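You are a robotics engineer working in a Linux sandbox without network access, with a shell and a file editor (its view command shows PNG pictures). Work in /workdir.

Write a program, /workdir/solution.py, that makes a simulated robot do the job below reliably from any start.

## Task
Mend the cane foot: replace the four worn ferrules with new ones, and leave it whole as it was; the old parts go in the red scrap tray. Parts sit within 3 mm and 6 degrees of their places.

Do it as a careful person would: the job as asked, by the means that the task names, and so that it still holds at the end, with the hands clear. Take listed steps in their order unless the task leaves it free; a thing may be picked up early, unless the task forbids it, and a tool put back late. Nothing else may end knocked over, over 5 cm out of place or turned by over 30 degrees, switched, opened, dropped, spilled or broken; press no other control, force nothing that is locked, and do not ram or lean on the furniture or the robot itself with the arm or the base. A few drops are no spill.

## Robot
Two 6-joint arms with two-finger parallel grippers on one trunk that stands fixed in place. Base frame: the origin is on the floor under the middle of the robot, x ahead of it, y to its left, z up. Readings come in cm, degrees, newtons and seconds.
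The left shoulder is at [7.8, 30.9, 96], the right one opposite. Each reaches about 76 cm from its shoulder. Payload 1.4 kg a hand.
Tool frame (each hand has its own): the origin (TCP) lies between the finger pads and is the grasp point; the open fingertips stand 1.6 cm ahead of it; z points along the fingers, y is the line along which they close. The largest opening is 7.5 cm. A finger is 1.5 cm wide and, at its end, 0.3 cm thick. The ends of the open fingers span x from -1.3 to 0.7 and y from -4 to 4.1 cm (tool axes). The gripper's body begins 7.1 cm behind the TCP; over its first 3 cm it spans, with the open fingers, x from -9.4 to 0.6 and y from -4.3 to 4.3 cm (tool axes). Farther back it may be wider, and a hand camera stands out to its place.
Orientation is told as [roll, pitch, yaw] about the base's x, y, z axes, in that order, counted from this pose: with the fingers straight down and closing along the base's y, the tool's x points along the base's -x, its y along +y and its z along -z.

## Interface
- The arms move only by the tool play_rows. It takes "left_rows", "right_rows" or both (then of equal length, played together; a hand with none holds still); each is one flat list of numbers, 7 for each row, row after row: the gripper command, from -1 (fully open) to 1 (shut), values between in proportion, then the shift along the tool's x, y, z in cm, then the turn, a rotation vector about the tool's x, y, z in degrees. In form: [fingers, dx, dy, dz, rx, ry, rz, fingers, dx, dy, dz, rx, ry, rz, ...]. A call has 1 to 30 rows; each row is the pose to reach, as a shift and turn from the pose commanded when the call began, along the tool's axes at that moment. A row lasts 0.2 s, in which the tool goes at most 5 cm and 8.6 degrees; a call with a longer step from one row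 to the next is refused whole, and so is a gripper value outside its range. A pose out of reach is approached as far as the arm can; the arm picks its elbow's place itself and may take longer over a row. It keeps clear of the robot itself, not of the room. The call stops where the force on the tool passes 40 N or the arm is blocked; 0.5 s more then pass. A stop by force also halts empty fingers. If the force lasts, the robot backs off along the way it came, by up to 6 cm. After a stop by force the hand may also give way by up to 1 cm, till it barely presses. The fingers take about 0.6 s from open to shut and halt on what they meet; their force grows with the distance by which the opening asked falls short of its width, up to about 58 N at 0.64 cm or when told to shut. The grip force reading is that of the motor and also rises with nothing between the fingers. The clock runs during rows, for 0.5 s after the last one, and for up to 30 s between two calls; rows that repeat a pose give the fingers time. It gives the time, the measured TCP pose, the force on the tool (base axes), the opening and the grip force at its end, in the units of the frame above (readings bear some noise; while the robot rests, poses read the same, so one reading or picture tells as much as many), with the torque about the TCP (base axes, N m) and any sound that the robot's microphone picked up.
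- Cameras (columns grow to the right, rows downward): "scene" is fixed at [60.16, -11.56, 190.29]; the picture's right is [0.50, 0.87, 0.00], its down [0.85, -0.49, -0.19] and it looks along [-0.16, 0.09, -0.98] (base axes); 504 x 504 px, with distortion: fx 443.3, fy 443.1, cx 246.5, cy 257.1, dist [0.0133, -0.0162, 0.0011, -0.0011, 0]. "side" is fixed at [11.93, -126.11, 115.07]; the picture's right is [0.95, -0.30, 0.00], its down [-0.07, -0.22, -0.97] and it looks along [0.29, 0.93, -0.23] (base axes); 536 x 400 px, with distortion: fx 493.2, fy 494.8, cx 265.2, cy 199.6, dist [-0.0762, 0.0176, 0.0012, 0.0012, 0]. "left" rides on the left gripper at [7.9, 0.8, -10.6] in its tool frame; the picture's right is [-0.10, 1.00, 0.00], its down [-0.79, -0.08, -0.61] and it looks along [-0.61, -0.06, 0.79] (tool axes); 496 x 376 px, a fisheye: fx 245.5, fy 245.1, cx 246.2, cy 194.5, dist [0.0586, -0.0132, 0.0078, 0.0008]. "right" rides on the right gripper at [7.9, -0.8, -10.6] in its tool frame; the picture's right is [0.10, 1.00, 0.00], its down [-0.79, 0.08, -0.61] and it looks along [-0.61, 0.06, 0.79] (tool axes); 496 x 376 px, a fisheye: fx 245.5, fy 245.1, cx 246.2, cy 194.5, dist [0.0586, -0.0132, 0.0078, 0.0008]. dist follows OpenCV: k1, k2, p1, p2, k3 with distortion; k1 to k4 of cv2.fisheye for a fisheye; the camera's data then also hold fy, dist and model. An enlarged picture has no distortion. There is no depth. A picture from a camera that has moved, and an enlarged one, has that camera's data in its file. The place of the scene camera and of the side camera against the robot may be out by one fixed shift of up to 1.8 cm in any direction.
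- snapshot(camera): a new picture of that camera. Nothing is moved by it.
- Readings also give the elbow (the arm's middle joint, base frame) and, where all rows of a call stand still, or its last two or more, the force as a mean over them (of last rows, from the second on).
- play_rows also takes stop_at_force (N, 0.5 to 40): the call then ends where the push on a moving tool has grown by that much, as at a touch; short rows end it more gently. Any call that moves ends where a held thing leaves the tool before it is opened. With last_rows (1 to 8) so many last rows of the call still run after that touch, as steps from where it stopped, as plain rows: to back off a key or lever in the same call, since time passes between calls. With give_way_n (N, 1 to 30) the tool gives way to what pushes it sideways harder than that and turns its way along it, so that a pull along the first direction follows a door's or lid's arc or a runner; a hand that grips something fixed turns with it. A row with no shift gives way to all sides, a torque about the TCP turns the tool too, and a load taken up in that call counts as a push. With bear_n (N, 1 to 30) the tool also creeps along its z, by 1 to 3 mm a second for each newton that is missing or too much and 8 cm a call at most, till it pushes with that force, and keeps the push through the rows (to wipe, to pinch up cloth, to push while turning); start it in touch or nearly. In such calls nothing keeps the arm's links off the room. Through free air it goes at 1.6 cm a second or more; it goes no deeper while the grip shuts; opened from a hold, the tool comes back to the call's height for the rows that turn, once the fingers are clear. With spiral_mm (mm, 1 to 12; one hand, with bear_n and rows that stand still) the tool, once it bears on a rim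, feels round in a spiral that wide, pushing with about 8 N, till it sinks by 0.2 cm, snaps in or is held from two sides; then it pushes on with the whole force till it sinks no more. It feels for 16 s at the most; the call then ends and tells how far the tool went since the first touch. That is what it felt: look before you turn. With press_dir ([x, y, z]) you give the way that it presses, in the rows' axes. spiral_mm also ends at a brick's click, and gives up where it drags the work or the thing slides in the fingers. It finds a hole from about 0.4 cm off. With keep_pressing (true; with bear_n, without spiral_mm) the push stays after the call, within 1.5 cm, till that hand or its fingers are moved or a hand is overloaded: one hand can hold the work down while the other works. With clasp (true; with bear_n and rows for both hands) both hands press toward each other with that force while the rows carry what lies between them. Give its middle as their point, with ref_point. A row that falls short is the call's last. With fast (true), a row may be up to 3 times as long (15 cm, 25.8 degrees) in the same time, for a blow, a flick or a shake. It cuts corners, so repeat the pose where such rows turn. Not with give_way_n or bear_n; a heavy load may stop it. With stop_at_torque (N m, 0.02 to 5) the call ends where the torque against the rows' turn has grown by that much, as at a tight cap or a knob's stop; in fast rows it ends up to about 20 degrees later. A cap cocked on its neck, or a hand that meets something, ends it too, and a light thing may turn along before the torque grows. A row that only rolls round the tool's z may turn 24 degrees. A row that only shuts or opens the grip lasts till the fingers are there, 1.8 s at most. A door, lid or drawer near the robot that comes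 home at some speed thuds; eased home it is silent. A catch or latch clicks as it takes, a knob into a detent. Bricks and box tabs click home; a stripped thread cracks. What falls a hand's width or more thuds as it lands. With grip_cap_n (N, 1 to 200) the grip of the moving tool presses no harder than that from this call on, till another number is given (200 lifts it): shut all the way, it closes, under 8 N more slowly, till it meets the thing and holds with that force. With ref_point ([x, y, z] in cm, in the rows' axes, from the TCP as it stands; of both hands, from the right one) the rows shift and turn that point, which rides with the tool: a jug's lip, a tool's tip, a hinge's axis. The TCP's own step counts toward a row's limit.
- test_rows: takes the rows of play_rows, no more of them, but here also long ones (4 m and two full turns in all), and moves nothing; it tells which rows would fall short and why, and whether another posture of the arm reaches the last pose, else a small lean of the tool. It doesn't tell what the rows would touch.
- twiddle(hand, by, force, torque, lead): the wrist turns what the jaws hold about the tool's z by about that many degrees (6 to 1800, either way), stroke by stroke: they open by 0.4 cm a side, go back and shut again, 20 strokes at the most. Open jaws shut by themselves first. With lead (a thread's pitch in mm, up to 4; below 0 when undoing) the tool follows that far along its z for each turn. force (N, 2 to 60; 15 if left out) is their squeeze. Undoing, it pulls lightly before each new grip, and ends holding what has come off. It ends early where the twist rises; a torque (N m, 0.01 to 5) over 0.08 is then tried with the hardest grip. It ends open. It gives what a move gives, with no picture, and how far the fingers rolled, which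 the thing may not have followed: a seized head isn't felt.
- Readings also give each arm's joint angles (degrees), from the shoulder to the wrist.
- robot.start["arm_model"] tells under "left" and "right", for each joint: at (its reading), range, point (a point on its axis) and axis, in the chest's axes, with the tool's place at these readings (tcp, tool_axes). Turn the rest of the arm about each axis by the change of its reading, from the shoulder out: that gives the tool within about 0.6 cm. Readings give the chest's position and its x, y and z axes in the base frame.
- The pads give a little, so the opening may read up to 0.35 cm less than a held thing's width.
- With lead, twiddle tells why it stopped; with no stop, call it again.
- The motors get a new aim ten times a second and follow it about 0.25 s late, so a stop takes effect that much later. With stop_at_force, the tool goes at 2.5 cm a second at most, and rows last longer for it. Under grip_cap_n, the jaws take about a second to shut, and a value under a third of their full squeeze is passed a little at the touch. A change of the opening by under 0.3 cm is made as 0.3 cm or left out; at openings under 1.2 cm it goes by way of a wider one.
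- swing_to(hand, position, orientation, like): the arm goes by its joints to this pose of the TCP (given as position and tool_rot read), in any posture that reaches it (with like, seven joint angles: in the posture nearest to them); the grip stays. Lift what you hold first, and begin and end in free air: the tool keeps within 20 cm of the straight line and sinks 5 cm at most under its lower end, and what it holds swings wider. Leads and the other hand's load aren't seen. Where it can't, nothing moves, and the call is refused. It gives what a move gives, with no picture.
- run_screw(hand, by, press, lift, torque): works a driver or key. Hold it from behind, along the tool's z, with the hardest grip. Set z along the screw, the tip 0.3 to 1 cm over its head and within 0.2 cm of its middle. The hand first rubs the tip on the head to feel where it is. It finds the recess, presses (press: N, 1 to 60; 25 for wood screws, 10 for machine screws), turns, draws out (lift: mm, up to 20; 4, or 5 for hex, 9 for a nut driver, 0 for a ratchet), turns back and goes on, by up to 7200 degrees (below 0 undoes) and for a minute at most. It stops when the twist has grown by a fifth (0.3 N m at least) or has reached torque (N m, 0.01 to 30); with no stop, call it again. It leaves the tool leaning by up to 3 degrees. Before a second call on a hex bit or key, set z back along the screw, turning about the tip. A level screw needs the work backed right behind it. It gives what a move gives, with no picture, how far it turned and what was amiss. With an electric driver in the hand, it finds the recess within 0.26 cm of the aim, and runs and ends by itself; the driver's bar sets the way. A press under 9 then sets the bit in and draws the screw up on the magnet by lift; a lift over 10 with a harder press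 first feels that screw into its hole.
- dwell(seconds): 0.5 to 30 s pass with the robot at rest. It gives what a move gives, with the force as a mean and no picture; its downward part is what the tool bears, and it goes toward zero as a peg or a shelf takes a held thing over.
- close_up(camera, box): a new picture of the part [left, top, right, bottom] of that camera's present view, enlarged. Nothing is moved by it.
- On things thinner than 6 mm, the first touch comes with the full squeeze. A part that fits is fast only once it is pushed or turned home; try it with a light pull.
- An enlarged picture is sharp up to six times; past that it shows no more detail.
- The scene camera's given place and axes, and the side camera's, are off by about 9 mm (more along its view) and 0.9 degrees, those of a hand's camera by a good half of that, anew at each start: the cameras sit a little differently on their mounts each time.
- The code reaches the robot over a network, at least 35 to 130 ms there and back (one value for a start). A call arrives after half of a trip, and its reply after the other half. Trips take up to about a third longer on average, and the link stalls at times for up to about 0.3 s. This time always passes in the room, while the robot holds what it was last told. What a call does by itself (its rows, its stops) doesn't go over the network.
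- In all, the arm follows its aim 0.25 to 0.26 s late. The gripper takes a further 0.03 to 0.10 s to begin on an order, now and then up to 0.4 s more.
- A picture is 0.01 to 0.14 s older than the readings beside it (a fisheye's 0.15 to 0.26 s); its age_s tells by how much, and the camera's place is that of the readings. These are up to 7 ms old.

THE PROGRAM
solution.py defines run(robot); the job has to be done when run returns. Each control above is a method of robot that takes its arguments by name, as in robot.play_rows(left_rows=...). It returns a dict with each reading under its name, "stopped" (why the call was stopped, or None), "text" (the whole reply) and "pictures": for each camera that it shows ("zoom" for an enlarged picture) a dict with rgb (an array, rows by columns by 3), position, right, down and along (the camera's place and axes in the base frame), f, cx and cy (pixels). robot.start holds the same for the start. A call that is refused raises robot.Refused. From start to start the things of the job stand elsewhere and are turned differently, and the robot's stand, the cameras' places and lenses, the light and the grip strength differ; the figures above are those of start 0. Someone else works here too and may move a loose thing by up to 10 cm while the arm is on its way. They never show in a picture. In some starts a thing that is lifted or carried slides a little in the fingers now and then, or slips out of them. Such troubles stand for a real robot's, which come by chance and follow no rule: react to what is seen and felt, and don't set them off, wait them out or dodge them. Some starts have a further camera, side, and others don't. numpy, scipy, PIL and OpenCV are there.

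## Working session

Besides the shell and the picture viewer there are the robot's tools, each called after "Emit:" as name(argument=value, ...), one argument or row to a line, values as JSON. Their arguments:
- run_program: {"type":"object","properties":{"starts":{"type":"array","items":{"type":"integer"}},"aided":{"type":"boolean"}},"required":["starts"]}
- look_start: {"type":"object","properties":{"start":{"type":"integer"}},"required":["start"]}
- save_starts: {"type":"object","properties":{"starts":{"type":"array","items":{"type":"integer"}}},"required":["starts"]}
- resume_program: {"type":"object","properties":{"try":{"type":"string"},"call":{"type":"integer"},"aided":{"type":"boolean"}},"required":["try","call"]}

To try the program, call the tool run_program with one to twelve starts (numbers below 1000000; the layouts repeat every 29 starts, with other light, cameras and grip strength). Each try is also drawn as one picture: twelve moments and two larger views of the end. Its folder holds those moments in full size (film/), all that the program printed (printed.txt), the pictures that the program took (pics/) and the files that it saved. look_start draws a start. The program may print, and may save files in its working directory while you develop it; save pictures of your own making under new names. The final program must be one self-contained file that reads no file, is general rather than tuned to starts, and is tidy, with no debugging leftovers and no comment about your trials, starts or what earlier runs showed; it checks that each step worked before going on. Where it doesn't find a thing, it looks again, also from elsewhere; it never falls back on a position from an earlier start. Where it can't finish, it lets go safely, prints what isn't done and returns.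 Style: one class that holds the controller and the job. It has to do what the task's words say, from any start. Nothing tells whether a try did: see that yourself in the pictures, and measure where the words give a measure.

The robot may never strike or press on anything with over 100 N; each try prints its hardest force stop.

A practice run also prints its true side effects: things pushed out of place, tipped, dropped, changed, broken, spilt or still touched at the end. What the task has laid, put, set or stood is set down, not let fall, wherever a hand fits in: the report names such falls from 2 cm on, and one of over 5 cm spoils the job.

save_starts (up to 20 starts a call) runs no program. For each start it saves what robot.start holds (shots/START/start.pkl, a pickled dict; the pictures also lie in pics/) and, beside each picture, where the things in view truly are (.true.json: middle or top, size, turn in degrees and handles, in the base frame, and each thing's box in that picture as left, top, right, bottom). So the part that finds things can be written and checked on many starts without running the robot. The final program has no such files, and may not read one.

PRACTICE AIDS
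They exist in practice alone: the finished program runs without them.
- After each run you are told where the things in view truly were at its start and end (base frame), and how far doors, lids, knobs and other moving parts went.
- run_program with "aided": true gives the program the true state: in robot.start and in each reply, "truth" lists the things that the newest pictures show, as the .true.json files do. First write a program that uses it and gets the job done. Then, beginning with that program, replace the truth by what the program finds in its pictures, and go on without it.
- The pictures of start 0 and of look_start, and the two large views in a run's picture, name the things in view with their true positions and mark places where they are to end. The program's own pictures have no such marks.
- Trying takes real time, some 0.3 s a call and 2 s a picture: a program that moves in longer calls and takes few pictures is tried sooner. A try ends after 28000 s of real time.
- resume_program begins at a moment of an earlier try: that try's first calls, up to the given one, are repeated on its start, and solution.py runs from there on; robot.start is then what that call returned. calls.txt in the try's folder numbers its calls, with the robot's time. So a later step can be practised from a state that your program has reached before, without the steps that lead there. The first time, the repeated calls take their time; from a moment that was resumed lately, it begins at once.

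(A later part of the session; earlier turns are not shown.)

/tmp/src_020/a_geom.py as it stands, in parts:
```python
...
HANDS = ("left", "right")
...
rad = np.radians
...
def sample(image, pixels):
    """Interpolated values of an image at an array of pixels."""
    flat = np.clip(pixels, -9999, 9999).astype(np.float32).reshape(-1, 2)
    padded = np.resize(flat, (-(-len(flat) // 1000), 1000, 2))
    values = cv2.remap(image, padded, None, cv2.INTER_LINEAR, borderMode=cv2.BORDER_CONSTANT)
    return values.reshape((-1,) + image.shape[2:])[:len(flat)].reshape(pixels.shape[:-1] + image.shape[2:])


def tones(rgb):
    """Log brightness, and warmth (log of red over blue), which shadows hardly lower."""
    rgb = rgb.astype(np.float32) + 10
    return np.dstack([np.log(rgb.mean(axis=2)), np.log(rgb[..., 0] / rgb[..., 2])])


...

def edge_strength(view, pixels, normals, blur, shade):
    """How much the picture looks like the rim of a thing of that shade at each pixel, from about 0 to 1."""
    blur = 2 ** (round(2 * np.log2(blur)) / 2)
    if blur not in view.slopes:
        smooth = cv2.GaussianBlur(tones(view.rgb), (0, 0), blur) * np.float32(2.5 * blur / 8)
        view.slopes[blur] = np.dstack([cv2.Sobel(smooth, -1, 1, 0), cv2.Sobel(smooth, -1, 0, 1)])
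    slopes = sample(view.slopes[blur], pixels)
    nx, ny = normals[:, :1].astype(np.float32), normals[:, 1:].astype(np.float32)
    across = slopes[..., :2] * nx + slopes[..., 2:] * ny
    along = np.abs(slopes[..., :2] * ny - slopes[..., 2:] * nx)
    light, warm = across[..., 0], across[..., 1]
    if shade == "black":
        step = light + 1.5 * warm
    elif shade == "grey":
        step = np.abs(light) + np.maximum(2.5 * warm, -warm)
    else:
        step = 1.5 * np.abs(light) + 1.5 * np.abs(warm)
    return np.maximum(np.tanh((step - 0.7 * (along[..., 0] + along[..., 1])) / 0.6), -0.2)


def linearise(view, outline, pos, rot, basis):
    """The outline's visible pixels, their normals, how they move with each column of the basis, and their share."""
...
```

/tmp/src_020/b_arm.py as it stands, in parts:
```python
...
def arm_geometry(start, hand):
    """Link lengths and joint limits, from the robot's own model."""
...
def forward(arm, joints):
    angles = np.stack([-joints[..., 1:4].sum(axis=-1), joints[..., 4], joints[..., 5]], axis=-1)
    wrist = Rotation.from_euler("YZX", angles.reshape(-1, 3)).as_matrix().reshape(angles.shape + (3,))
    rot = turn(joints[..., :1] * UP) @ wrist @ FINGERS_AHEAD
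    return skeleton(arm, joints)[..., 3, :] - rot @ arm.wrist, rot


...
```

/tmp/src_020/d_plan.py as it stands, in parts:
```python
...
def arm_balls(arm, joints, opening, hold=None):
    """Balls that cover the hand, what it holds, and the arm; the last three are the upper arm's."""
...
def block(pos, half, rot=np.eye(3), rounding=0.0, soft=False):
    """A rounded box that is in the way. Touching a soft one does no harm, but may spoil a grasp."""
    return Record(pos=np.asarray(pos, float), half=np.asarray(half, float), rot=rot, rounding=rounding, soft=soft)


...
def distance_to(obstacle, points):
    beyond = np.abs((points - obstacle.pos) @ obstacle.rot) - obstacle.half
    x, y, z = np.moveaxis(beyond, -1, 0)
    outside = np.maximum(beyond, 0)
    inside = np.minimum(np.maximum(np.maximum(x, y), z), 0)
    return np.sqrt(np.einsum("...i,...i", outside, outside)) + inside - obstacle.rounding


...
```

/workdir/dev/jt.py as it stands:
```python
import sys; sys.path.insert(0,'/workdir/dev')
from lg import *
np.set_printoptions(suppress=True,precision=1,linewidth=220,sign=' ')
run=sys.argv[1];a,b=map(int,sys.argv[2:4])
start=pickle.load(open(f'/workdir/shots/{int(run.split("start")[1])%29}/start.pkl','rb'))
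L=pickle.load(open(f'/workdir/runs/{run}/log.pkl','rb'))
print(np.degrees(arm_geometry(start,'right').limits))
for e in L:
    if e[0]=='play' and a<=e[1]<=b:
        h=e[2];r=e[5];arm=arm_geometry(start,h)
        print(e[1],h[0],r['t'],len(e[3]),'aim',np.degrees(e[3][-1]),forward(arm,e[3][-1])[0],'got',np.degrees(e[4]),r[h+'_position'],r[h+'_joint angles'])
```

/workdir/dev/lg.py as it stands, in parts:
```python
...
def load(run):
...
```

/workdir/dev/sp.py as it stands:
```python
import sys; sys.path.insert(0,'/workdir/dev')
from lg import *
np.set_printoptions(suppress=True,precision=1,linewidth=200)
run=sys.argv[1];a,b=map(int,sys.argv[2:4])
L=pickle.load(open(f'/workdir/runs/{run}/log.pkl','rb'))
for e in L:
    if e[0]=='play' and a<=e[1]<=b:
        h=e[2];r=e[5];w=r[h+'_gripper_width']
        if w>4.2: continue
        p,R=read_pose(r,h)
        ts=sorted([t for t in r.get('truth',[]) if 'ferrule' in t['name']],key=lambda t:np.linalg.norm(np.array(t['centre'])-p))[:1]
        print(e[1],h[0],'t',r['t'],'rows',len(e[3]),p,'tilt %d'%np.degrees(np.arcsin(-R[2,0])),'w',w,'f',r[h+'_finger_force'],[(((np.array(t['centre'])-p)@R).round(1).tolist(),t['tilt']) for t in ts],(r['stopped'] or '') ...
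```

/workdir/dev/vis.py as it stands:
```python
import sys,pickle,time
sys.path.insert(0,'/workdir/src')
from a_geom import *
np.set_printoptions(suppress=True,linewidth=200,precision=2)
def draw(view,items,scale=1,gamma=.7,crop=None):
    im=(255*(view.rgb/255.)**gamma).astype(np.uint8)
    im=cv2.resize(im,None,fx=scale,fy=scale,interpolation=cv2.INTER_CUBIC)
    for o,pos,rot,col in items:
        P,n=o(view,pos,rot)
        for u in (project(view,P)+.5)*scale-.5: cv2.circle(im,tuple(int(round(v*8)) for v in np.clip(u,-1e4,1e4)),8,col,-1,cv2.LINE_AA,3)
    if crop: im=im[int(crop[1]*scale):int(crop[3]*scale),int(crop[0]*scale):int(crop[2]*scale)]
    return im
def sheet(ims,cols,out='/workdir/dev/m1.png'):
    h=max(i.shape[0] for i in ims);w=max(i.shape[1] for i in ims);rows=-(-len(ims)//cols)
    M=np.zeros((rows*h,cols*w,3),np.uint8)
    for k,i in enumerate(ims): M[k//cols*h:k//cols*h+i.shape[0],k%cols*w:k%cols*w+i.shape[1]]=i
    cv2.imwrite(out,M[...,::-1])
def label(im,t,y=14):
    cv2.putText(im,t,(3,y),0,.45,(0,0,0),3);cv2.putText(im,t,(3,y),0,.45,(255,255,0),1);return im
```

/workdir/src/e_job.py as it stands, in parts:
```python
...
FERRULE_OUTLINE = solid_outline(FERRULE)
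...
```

View /workdir/dev/m1.png

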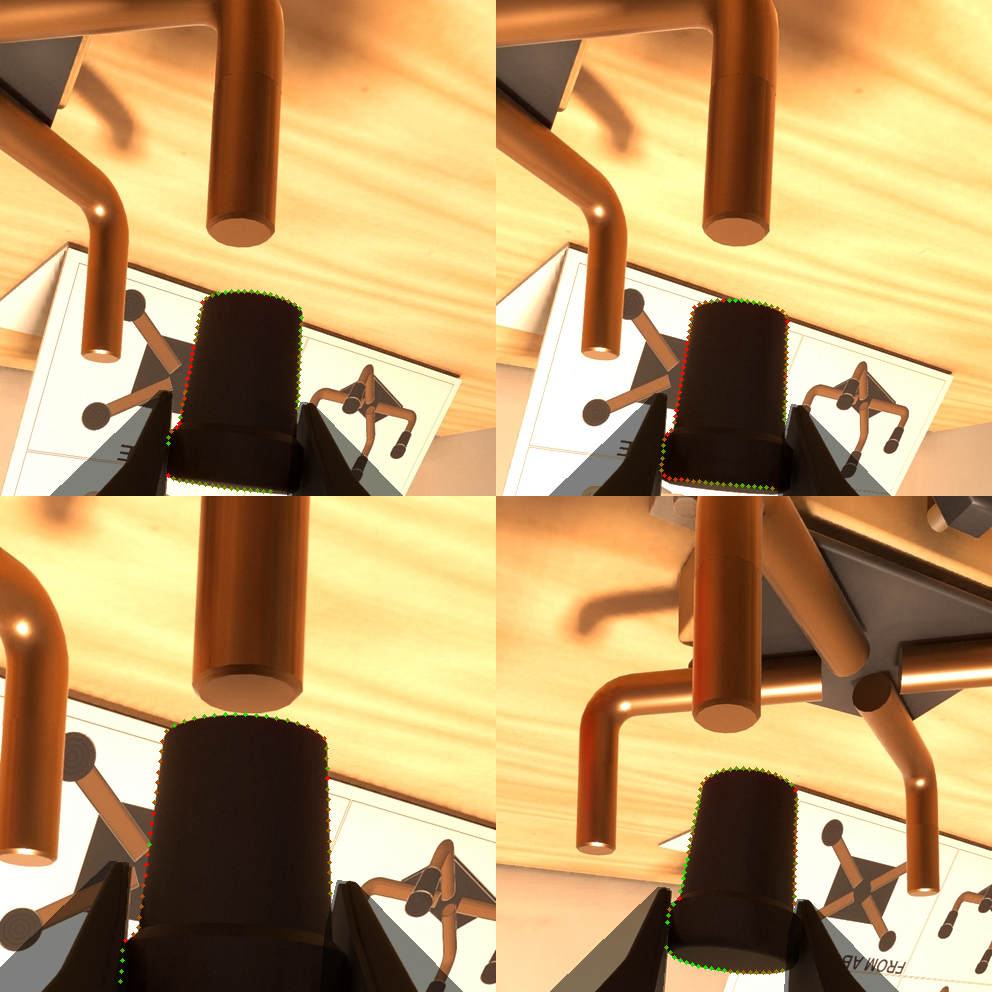

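```bash
cd /workdir; sed -n '/^scrap #15/,/^survey #62/p' runs/025_start15/trace.txt | grep -v "fit#" | cut -c1-150 | grep -A5 "^scrap"; sed -n '/^fetch #108/,/^survey/p' runs/025_start15/trace.txt | cut -c1-200; python dev/jt.py 025_start15 108 111 | cut -c1-200; python - <<'E'
import sys;sys.path.insert(0,'dev')
from lg import *
V,F,P=load('025_start15')
for n in (16,18,20,21,33,35,37,38,45,47,49,50,58,60,62,64):
    e=[p for p in P if p[1]==n]
    if e: print(n,[(t['centre'],t['tilt']) for t in e[0][5].get('truth',[]) if t['name']=='worn ferrule' and t['centre'][2]<83],[t['top'] for t in e[0][5].get('truth',[]) if t['name']=='red scrap tray'])
E
```

```text
scrap #15 t25
    16 t29 l at [62.37 -5.45 84.94] t 57 az -2 miss [-0.27 -0.19  0.1 ] F [0.7, -0.2, 1.8] w 3.1
      tray moved False
    18 t30 l at [62.81 -5.29 78.67] t 57 az -1 miss [ 0.17 -0.03  0.03] F [1.5, -1.6, 2.5] w 3.1 touch
    20 t34 l at [63.09 -5.23 84.17] t 57 az -1 miss [ 0.24  0.06 -0.53] F [-0.7, 0.7, -3.5] w 4.18
seize #20 t34 [52.17  0.58 84.43]
--
scrap #32 t53
    33 t57 l at [63.23 -0.34 85.06] t 54 az 14 miss [0.06 0.15 0.23] F [0.4, -0.6, 2.9] w 3.1
      tray moved False
    35 t59 l at [63.29 -0.46 78.85] t 54 az 14 miss [0.12 0.03 0.22] F [1.1, -0.4, 2.3] w 3.1 touch
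    37 t62 l at [63.23 -0.31 84.93] t 54 az 15 miss [-0.07  0.18  0.08] F [0.4, 1.1, -3.0] w 4.18
seize #37 t62 [48.96 21.14 84.43]
--
scrap #44 t74
    45 t79 l at [60.49 -3.85 83.41] t 46 az -12 miss [-0.33 -0.05 -0.14] F [1.3, -0.1, 2.2] w 3.02
      tray moved False
    47 t81 l at [61.71 -4.28 79.56] t 49 az -11 miss [ 0.89 -0.48  2.21] F [-1.2, 0.3, 5.5] w 3.02 touch
    49 t84 l at [61.52 -3.84 84.22] t 49 az -10 miss [ 0.05  0.21 -0.22] F [-1.9, 0.5, -4.2] w 4.25
seize #49 t84 [40.34 12.79 84.43]
--
scrap #57 t99
    58 t104 l at [64.89 -0.89 83.37] t 52 az 7 miss [-0.06  0.26 -0.  ] F [0.4, 0.8, 2.1] w 3.06
      tray moved False
    60 t106 l at [65.03 -1.3  77.94] t 53 az 7 miss [ 0.08 -0.15  0.77] F [0.8, 0.2, 3.3] w 3.06 touch
    62 t109 l at [65.06 -1.2  83.62] t 53 az 7 miss [-0.01  0.12 -0.25] F [-0.4, 1.8, -3.0] w 4.18
survey #62 t109
fetch #108 t186 [26.73 26.15 75.51] [48.96 21.14 84.43]
plan_pick #108 t186 [26.73 26.15 75.51] [48.96 21.14 84.43]
   -> left hold [0.54 0.   1.44] [-0.71 -0.   -0.71] cpu 4.6
      STOP 110 stopped in row 24 (left hand): the arm was blocked (arm near the robot's body); the commanded pose is now the measured one []
Trouble: the left arm was stopped in row 24 (left hand): the arm was blocked (arm near the robot's body); the commanded pose is now the measured one
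recover #110 t197
    112 t199 l at [26.01 27.3  88.31] t -35 az 107 miss [ 0.04 -0.02  0.09] F [0.8, -1.1, -3.1] w 7.49 touch
survey #112 t199
[[-148.   -28.  -161.2 -101.8  -88.  -118. ]
 [ 173.   178.    11.8   74.2   88.   118. ]]
108 l 186.4 5 aim [-25.6  65.7 -75.6 -69.   -3.8   3.7] [ 40.   12.8  91.3] got [-25.4  64.6 -76.3 -68.8  -3.4   4.1] [39.75, 13.23, 90.3] [25.4, 25.5, 0.0, 89.9, 55.1, 86.6, -4.1]
110 l 197.1 26 aim [  33.    76.6 -140.6  -35.1  -36.1  -76.1] [ 26.   27.2  81.1] got [  32.    86.6 -137.8  -46.6  -34.3  -71.9] [25.94, 27.32, 84.24] [-31.8, 3.4, 0.0, 151.7, 32.6, 55.7, 72.1]
16 [] [[68.9, -1.1, 74.4]]
18 [([62.6, -5.8, 78.2], 13)] [[68.9, -1.1, 74.4]]
20 [([63.1, -6.1, 76.4], 0)] [[68.9, -1.1, 74.4]]
21 [([63.1, -6.1, 76.4], 0)] [[68.9, -1.1, 74.4]]
33 [([63.1, -6.1, 76.4], 0)] [[68.9, -1.1, 74.4]]
35 [([63.8, -0.5, 78.7], 25), ([63.1, -6.1, 76.4], 0)] [[68.9, -1.1, 74.4]]
37 [([62.3, -3.0, 75.8], 82), ([63.1, -6.1, 76.4], 0)] [[68.9, -1.1, 74.4]]
38 [([62.4, -3.6, 75.8], 82), ([63.1, -6.1, 76.4], 0)] [[68.9, -1.1, 74.4]]
45 [([62.4, -3.6, 75.8], 82), ([63.1, -6.1, 76.4], 0)] [[68.9, -1.1, 74.4]]
47 [([62.0, -5.0, 79.8], 35), ([63.7, -4.2, 75.8], 82), ([64.6, -6.6, 76.4], 1)] [[70.1, -1.3, 74.4]]
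49 [([60.7, -4.0, 78.8], 88), ([63.7, -4.2, 75.8], 82), ([64.6, -6.6, 76.4], 0)] [[70.1, -1.3, 74.4]]
50 [([60.7, -4.0, 78.8], 88), ([63.7, -4.2, 75.8], 82), ([64.6, -6.6, 76.4], 0)] [[70.1, -1.3, 74.4]]
58 [([60.7, -4.0, 78.8], 88), ([63.7, -4.2, 75.8], 82), ([64.6, -6.6, 76.4], 0)] [[70.1, -1.3, 74.4]]
60 [([65.6, -1.4, 78.1], 42), ([60.8, -4.2, 78.8], 88), ([63.8, -4.5, 75.9], 83), ([64.6, -6.8, 76.4], 0)] [[70.1, -1.3, 74.4]]
62 [([64.3, -1.6, 75.8], 82), ([60.8, -3.8, 78.1], 121), ([63.8, -4.5, 75.8], 82), ([64.6, -6.9, 76.4], 0)] [[70.1, -1.3, 74.4]]
```

```bash
cd /workdir; for a in "025_start5 174" "025_start6 190" "025_start7 121"; do set -- $a; echo "== $1"; sed -n "/^put_on #$2/,/^Trouble/p" runs/$1/trace.txt | cut -c1-140 | awk '/fit#/{k=$1 $2; if(k==p)next; p=k} {print}'; done
```

```text
== 025_start5
put_on #174 t365 [ 54.76 -21.5   84.29]
    176 t375 r at [ 53.94 -21.83  92.11] t 45 az 22 miss [-0.    0.01  0.36] F [0.2, 0.7, 3.5] w 2.96
      fit#177 ferrule 0.82 at [ 55.4  -21.14  90.77] d [0.81 0.47 0.08] axis [ 0.02 -0.03  1.  ]
      fit#177 rod 0.88 at [ 55.1  -21.21  84.82] d [ 0.57  0.38 -0.23] axis [ 0.03 -0.01  1.  ]
Trouble: a ferrule has shifted in the fingers
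== 025_start6
put_on #190 t391 [ 55.16 -31.97  84.47]
    192 t401 r at [ 54.17 -31.17  92.02] t 50 az -30 miss [-0.27 -0.01 -0.03] F [-0.1, 1.5, 3.6] w 2.94
      fit#193 ferrule 0.92 at [ 54.66 -31.44  90.87] d [-0.13  0.11  0.24] axis [ 0.09 -0.04  0.99]
      fit#193 rod 0.72 at [ 55.15 -31.65  86.1 ] d [ 0.13 -0.16  0.69] axis [-0.03  0.01  1.  ]
    194 t404 r at [ 54.31 -31.39  90.02] t 56 az -30 miss [-0.24 -0.03 -0.13] F [-1.1, 1.9, 2.9] w 2.94
      fit#195 ferrule 0.91 at [ 54.92 -31.71  88.94] d [-0.01  0.01  0.01] axis [-0.01  0.    1.  ]
      fit#195 rod 0.85 at [ 54.84 -31.64  86.17] d [-0.31  0.01  0.07] axis [-0.05 -0.    1.  ]
    196 t407 r at [ 54.3  -31.37  89.84] t 57 az -30 miss [0.1  0.01 0.04] F [0.2, 1.8, 3.1] w 2.94
      fit#197 ferrule 0.91 at [ 54.92 -31.66  88.77] d [-0. -0. -0.] axis [-0.03 -0.    1.  ]
      fit#197 rod 0.86 at [ 54.78 -31.61  86.19] d [-0.05  0.03  0.02] axis [-0.05 -0.    1.  ]
    198 t409 r at [ 53.99 -31.39  89.78] t 57 az -30 miss [-0.12 -0.04 -0.04] F [-1.1, 0.5, 3.0] w 2.94
      fit#199 ferrule 0.92 at [ 54.59 -31.69  88.71] d [ 0. -0. -0.] axis [-0.04 -0.    1.  ]
      fit#199 rod 0.84 at [ 54.74 -31.59  86.19] d [-0.05  0.02  0.  ] axis [-0.05 -0.    1.  ]
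    200 t411 r at [ 54.11 -31.39  89.09] t 58 az -30 miss [0.12 0.   0.13] F [-0.4, 1.4, 3.1] w 2.94 touch
    201 t416 r at [ 54.76 -31.59  88.77] t 60 az -30 miss [ 0.86 -0.25  1.31] F [-6.6, -0.3, 3.7] w 2.94 touch
      fit#202 ferrule 0.76 at [ 54.96 -31.68  87.91] d [-0.46  0.24  0.16] axis [ 0.05 -0.06  1.  ]
    203 t421 r at [ 54.72 -31.64  88.56] t 62 az -31 miss [ 0.33 -0.25  1.28] F [-8.9, 0.3, 4.9] w 3.12 touch
      fit#204 ferrule 0.59 at [ 55.08 -31.78  87.66] d [ 0.1  -0.06 -0.04] axis [ 0.18 -0.14  0.97]
    205 t426 r at [ 54.96 -31.73  88.45] t 65 az -31 miss [ 0.63 -0.32  1.38] F [-6.4, -1.1, 6.0] w 3.12 touch
      fit#206 ferrule 0.55 at [ 54.91 -31.62  87.99] d [-0.24  0.12  0.23] axis [ 0.03 -0.04  1.  ]
    207 t429 r at [ 54.97 -31.81  90.17] t 64 az -31 miss [ 0.01 -0.08 -0.28] F [0.9, 0.3, -4.9] w 3.12 touch
      fit#208 ferrule 0.85 at [ 55.27 -31.94  89.26] d [ 0.01 -0.01  0.01] axis [ 0.25 -0.18  0.95]
      fit#208 rod 0.86 at [ 54.63 -31.53  86.35] d [-0.1   0.06  0.16] axis [-0.05 -0.01  1.  ]
Trouble: a ferrule has shifted in the fingers
== 025_start7
put_on #121 t242 [ 43.01 -14.62  84.41]
    123 t250 r at [ 42.06 -14.15  91.84] t 44 az 22 miss [-0.23 -0.02 -0.22] F [4.6, 3.1, 0.5] w 2.97
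      fit#124 ferrule 0.87 at [ 42.99 -13.73  90.49] d [0.31 0.22 0.13] axis [ 0.01 -0.03  1.  ]
      fit#124 rod 0.89 at [ 43.01 -14.    85.72] d [ 0.13 -0.11  0.36] axis [-0.   -0.01  1.  ]
    125 t253 r at [ 42.01 -14.54  89.49] t 44 az 22 miss [-0.1  -0.1  -0.11] F [-0.2, 0.6, 2.9] w 2.97
      fit#126 ferrule 0.83 at [ 43.02 -14.17  88.08] d [ 0.06  0.03 -0.04] axis [0.05 0.01 1.  ]
      fit#126 rod 0.90 at [ 42.92 -14.22  85.72] d [-0.08 -0.22  0.01] axis [-0.03 -0.01  1.  ]
    127 t254 r at [ 42.2  -14.59  89.1 ] t 44 az 22 miss [ 0.19 -0.05  0.28] F [-1.0, 0.0, 4.2] w 2.97 touch
    128 t259 r at [ 42.92 -14.2   88.3 ] t 47 az 22 miss [1.   0.38 0.98] F [-4.6, -2.5, 1.7] w 2.97 touch
      fit#129 ferrule 0.65 at [ 43.37 -13.95  87.47] d [-0.6  -0.18  0.48] axis [ 0.12 -0.03  0.99]
    130 t265 r at [ 43.32 -13.99  87.93] t 50 az 22 miss [0.79 0.21 1.11] F [-6.6, -3.9, 5.5] w 3.11 touch
      fit#131 ferrule 0.60 at [ 43.24 -13.95  87.48] d [-0.54 -0.25  0.43] axis [ 0.09 -0.03  1.  ]
    132 t270 r at [ 43.84 -13.77  87.53] t 53 az 21 miss [0.81 0.22 1.09] F [-4.3, -3.1, 3.6] w 3.11 touch
      fit#133 ferrule 0.47 at [ 43.44 -13.92  87.52] d [-0.37 -0.18  0.42] axis [ 0.15 -0.01  0.99]
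    134 t273 r at [ 43.98 -13.72  89.72] t 53 az 21 miss [0.14 0.05 0.19] F [0.4, 0.0, -3.9] w 3.11 touch
      fit#135 ferrule 0.89 at [ 44.27 -13.54  88.99] d [ 0.07  0.03 -0.05] axis [0.6  0.18 0.78]
      fit#135 rod 0.89 at [ 42.76 -14.04  85.82] d [-0.16  0.18  0.1 ] axis [-0.01 -0.01  1.  ]
Trouble: a ferrule has shifted in the fingers
```

```bash
cd /workdir; python dev/lg.py 5 270 025_start6 199 202 204 206 208 025_start7 126 129 131 133 135; python dev/sp.py 025_start7 123 135; python dev/sp.py 025_start6 196 208
```

```text
123 r t 250.3 rows 36 [ 42.1 -14.2  91.8] tilt 44 w 2.97 f 3.0 [([1.0, -0.2, 1.7], 4)] 
125 r t 252.8 rows 7 [ 42.  -14.5  89.5] tilt 43 w 2.97 f 3.0 [([0.9, -0.2, 1.6], 5)] 
127 r t 254.3 rows 3 [ 42.2 -14.6  89.1] tilt 44 w 2.97 f 2.9 [([0.9, -0.1, 1.6], 9)] 
128 r t 259.1 rows 21 [ 42.9 -14.2  88.3] tilt 47 w 2.97 f 3.2 [([0.9, -0.3, 1.2], 23)] 
130 r t 264.8 rows 22 [ 43.3 -14.   87.9] tilt 49 w 3.11 f 5.7 [([1.1, -0.3, 1.0], 31)] 
132 r t 270.4 rows 22 [ 43.8 -13.8  87.5] tilt 52 w 3.11 f 3.8 [([1.0, -0.3, 0.7], 42)] 
134 r t 272.7 rows 5 [ 44.  -13.7  89.7] tilt 53 w 3.11 f 4.3 [([1.2, -0.3, 0.8], 40)] 
196 r t 406.6 rows 9 [ 54.3 -31.4  89.8] tilt 57 w 2.94 f 2.7 [([1.5, 0.0, 1.5], 2)] 
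198 r t 409.2 rows 9 [ 54.  -31.4  89.8] tilt 57 w 2.94 f 3.5 [([1.5, -0.0, 1.5], 1)] 
200 r t 410.6 rows 3 [ 54.1 -31.4  89.1] tilt 57 w 2.94 f 3.8 [([1.4, 0.0, 1.5], 1)] 
201 r t 415.6 rows 22 [ 54.8 -31.6  88.8] tilt 60 w 2.94 f 3.7 [([1.5, -0.1, 1.2], 16)] 
203 r t 420.7 rows 22 [ 54.7 -31.6  88.6] tilt 62 w 3.12 f 5.4 [([1.6, -0.1, 1.2], 17)] 
205 r t 426.2 rows 22 [ 55.  -31.7  88.5] tilt 64 w 3.12 f 6.6 [([1.6, -0.1, 1.0], 23)] 
207 r t 428.6 rows 6 [ 55.  -31.8  90.2] tilt 64 w 3.12 f 6.0 [([1.9, -0.0, 1.1], 20)] 
```

View /workdir/dev/m1.png

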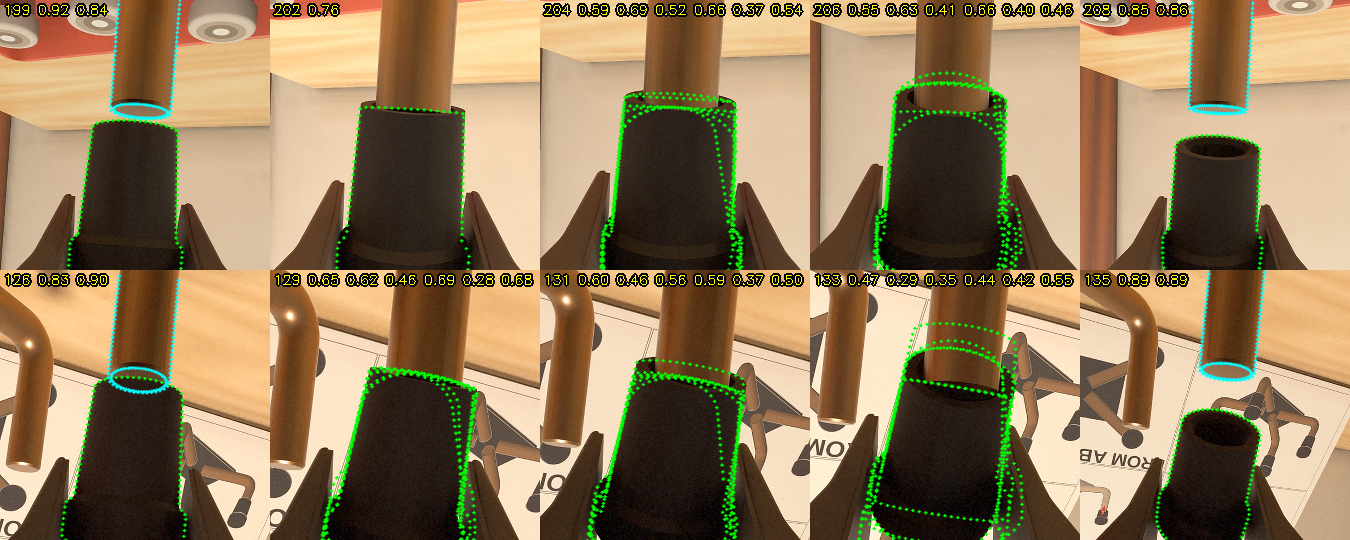

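```bash
cd /workdir; cat > dev/t6.py <<'E'
import sys,glob;sys.path.insert(0,'dev')
from lg import *
np.set_printoptions(suppress=True,precision=0,linewidth=220)
for run in sorted(glob.glob('runs/02[05]_*')+glob.glob('runs/01[1-4]_start4')):
    n=int(run.split('start')[1])%29;d=pickle.load(open(f'shots/{n}/start.pkl','rb'));A={h:arm_geometry(d,h) for h in HANDS}
    try: L=pickle.load(open(f'{run}/log.pkl','rb'))
    except Exception: continue
    chest=block(np.array([0,0,96.])+[3,0,-7],[11,38,3])
    for e in L:
        if e[0]=='play' and (e[3][:,2].min()<rad(-131) or 'body' in (e[5]['stopped'] or '')):
            k=np.argmin(e[3][:,2]);c,r=arm_balls(A[e[2]],e[3][k],7.5);g=(distance_to(chest,c[:-3])-r[:-3])
            print(run[5:],e[1],e[2][0],np.degrees(e[3][k]),forward(A[e[2]],e[3][k])[0],'gap %.1f ball %d'%(g.min(),g.argmin()),'miss',np.degrees(np.abs(e[3][-1]-e[4]).max()).round(),(e[5]['stopped'] or '')[30:85])
E
python dev/t6.py | awk '{k=$1 $4 $5; print}' | head -50
```

```text
014_start4 76 l [  37.   81. -142.  -29.  -33.  -91.] [28. 31. 81.] gap 2.6 ball 32 miss 1.0 
014_start4 78 l [  38.   71. -143.  -19.  -34.  -88.] [28. 31. 78.] gap 2.5 ball 32 miss 23.0 
014_start4 80 l [  37.   86. -141.  -33.  -33.  -90.] [29. 31. 83.] gap 3.4 ball 32 miss 1.0 
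014_start4 81 l [  35.   94. -137.  -45.  -31.  -87.] [29. 31. 86.] gap 3.9 ball 10 miss 1.0 
014_start4 102 l [  44.   76. -134.  -25.   -5.   35.] [20. 45. 76.] gap 2.7 ball 31 miss 1.0 
014_start4 103 l [  44.   76. -134.  -25.   -5.   35.] [20. 45. 76.] gap 2.7 ball 31 miss 1.0 
014_start4 104 l [  44.   78. -133.  -28.   -5.   35.] [21. 46. 77.] gap 3.1 ball 31 miss 1.0 
014_start4 194 l [  38.   81. -143.  -28.  -33.  -91.] [28. 31. 81.] gap 2.4 ball 32 miss 1.0 
014_start4 196 l [  38.   71. -144.  -19.  -34.  -88.] [28. 31. 78.] gap 2.3 ball 32 miss 2.0 
014_start4 197 l [  38.   58. -142.   -8.  -35.  -86.] [28. 31. 75.] gap 1.8 ball 34 miss 1.0 
014_start4 198 l [  39.   70. -143.  -18.  -35.  -86.] [28. 31. 78.] gap 2.7 ball 34 miss 1.0 
014_start4 199 l [  39.   85. -140.  -35.  -35.  -86.] [29. 31. 83.] gap 3.3 ball 32 miss 1.0 
020_start24 96 r [  10.   85. -132.    1.  -32.   27.] [ 41. -31.  85.] gap 11.5 ball 31 miss 2.0 
020_start27 100 r [ -16.   98. -144.   24.   32.  -19.] [ 42. -32.  91.] gap 8.0 ball 34 miss 2.0 
020_start27 102 r [ -16.   93. -146.   30.   32.  -19.] [ 41. -32.  90.] gap 6.5 ball 34 miss 1.0 
020_start27 104 r [ -16.   90. -147.   34.   32.  -19.] [ 41. -32.  89.] gap 5.7 ball 34 miss 2.0 
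020_start27 105 r [ -17.   88. -149.   40.   33.  -19.] [ 41. -32.  89.] gap 4.7 ball 34 miss 1.0 
020_start27 107 r [ -16.   85. -147.   40.   32.  -19.] [ 42. -32.  88.] gap 5.1 ball 34 miss 1.0 
020_start27 108 r [ -16.   89. -146.   37.   33.  -18.] [ 42. -32.  89.] gap 5.7 ball 34 miss 1.0 
020_start27 109 r [ -16.  105. -141.   16.   33.  -18.] [ 42. -32.  95.] gap 10.2 ball 34 miss 1.0 
025_start13 95 r [   8.   90. -132.    0.  -28.   27.] [ 42. -31.  87.] gap 11.6 ball 31 miss 1.0 
025_start13 139 r [  24.   86. -133.   15.   -1.    2.] [ 42. -15.  87.] gap 10.3 ball 34 miss 1.0 
025_start15 110 l [  33.   77. -141.  -35.  -36.  -76.] [26. 27. 81.] gap 2.8 ball 32 miss 11.0 
025_start15 112 l [  32.   90. -136.  -50.  -34.  -72.] [26. 28. 86.] gap 3.4 ball 8 miss 1.0 
025_start15 113 l [  33.   98. -131.  -61.  -32.  -69.] [26. 29. 89.] gap 3.4 ball 8 miss 1.0 
025_start15 196 l [  33.   77. -141.  -35.  -36.  -76.] [26. 27. 81.] gap 2.7 ball 32 miss 1.0 
025_start15 198 l [  30.   73. -144.  -25.  -35.  -82.] [26. 26. 79.] gap 2.5 ball 32 miss 1.0 
025_start15 199 l [  30.   73. -143.  -25.  -35.  -81.] [26. 27. 79.] gap 2.7 ball 32 miss 1.0 
025_start15 200 l [  31.   71. -143.  -23.  -35.  -81.] [26. 27. 79.] gap 2.7 ball 32 miss 1.0 
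025_start15 201 l [  30.   63. -142.  -15.  -36.  -82.] [27. 27. 76.] gap 2.9 ball 34 miss 1.0 
025_start15 202 l [  30.   68. -142.  -18.  -35.  -82.] [28. 27. 78.] gap 3.6 ball 34 miss 1.0 
025_start15 204 l [  29.   85. -139.  -37.  -35.  -83.] [28. 27. 83.] gap 4.4 ball 32 miss 1.0 
025_start17 110 r [   5.   91. -133.    2.  -21.   19.] [ 42. -31.  88.] gap 11.2 ball 31 miss 1.0 
025_start23 142 r [  21.   91. -131.    8.    4.    4.] [ 42. -15.  90.] gap 10.8 ball 31 miss 1.0 
025_start23 144 r [  21.   92. -132.    8.    4.    3.] [ 42. -15.  90.] gap 10.6 ball 31 miss 1.0 
025_start23 146 r [  21.   90. -132.   10.    4.    3.] [ 41. -15.  89.] gap 10.6 ball 31 miss 1.0 
025_start23 147 r [  21.   91. -135.   14.    4.    4.] [ 41. -15.  89.] gap 10.2 ball 31 miss 1.0 
025_start23 149 r [  21.   87. -133.   15.    4.    4.] [ 42. -14.  88.] gap 10.7 ball 34 miss 1.0 
025_start23 150 r [  21.   90. -133.   13.    4.    5.] [ 42. -14.  89.] gap 10.9 ball 31 miss 1.0 
025_start6 109 r [ -16.   95. -141.   20.   34.  -19.] [ 42. -32.  91.] gap 8.8 ball 34 miss 1.0 
025_start6 111 r [ -17.   90. -143.   27.   36.  -19.] [ 42. -32.  89.] gap 7.2 ball 34 miss 1.0 
025_start6 113 r [ -17.   88. -144.   30.   36.  -19.] [ 42. -32.  88.] gap 6.6 ball 34 miss 1.0 
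025_start6 114 r [ -18.   87. -146.   35.   37.  -19.] [ 42. -32.  88.] gap 5.6 ball 34 miss 1.0 
025_start6 116 r [ -17.   84. -143.   36.   36.  -18.] [ 43. -32.  88.] gap 6.2 ball 34 miss 1.0 
025_start6 117 r [ -17.   86. -143.   33.   36.  -18.] [ 43. -32.  89.] gap 6.9 ball 34 miss 1.0 
025_start6 118 r [ -16.   94. -136.   16.   34.  -17.] [ 43. -32.  92.] gap 10.7 ball 34 miss 1.0 
025_start6 156 r [  24.   88. -133.   13.   -3.    1.] [ 42. -14.  88.] gap 10.7 ball 34 miss 1.0 
```

```bash
cd /workdir; cat > dev/t7.py <<'E'
import sys,glob;sys.path.insert(0,'dev')
from lg import *
import a_geom,inspect
np.set_printoptions(suppress=True,precision=2,linewidth=220)
src=inspect.getsource(a_geom.edge_strength).replace("light + 1.5 * warm\n","light + 1.5 * np.maximum(warm, -0.1)\n").replace('def edge_strength','def es2');exec(src)
for run in sorted(glob.glob('runs/025_*')):
    V,F,P=load(run[5:]);best={}
    for f in F:
        if f.kind=='ferrule' and f.args['shade']=='black' and f.n in V and (f.n not in best or f.score>best[f.n].score): best[f.n]=f
    rows=[];W=[]
    for n,f in best.items():
        v=V[n];pix,nor,_,seen=linearise(v,FERRULE_OUTLINE,f.pos,f.rot,np.eye(6))
        if len(pix)<12: continue
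        rows.append([edge_strength(v,pix,nor,1.4,'black').mean(),es2(v,pix,nor,1.4,'black').mean()]);W.append(np.median(sample(tones(v.rgb),pix-6*nor),0));v.slopes={}
    rows=np.array(rows);rods=[f.score for f in F if f.kind=='rod'];gs=[f.score for f in F if f.kind=='ferrule' and f.args['shade']=='grey' and f.n in V and V[f.n].camera!='scene']
    print(run[5:],len(rows),'old',np.percentile(rows[:,0],[0,10,50]),'new',np.percentile(rows[:,1],[0,10,50]),'tone',np.median(W,0),'rod',np.percentile(rods,[0,10,50]),'grey',np.percentile(gs,[0,50]),flush=True)
E
python dev/t7.py
```

```text
025_start10 31 old [0.7  0.74 0.84] new [0.74 0.8  0.89] tone [3.4 0.6] rod [0.77 0.79 0.86] grey [0.78 0.93]
025_start13 34 old [0.68 0.76 0.88] new [0.7  0.76 0.92] tone [3.31 0.57] rod [0.74 0.77 0.85] grey [0.78 0.88]
025_start14 41 old [0.38 0.45 0.65] new [0.67 0.71 0.79] tone [3.78 0.79] rod [0.6  0.67 0.88] grey [0.76 0.82]
025_start15 25 old [0.82 0.85 0.92] new [0.82 0.87 0.94] tone [3.17 0.5 ] rod [0.68 0.68 0.8 ] grey [0.84 0.92]
025_start17 39 old [0.71 0.8  0.91] new [0.71 0.8  0.92] tone [3.4  0.48] rod [0.62 0.66 0.75] grey [0.77 0.86]
025_start19 27 old [0.7  0.78 0.83] new [0.75 0.79 0.88] tone [3.54 0.58] rod [0.55 0.71 0.84] grey [0.7  0.85]
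025_start22 33 old [0.71 0.77 0.86] new [0.71 0.78 0.92] tone [3.4  0.56] rod [0.77 0.8  0.88] grey [0.76 0.86]
025_start23 33 old [0.55 0.58 0.83] new [0.62 0.68 0.87] tone [3.58 0.57] rod [0.64 0.76 0.84] grey [0.81 0.87]
025_start5 36 old [0.56 0.75 0.84] new [0.56 0.78 0.86] tone [3.34 0.48] rod [0.72 0.76 0.84] grey [0.77 0.81]
025_start6 44 old [0.58 0.61 0.75] new [0.66 0.76 0.85] tone [3.58 0.55] rod [0.72 0.73 0.86] grey [0.6  0.88]
025_start7 35 old [0.54 0.64 0.86] new [0.54 0.68 0.92] tone [3.44 0.58] rod [0.7  0.74 0.86] grey [0.63 0.81]
025_start8 30 old [0.6  0.8  0.88] new [0.61 0.8  0.9 ] tone [3.47 0.5 ] rod [0.64 0.71 0.81] grey [0.77 0.8 ]
```

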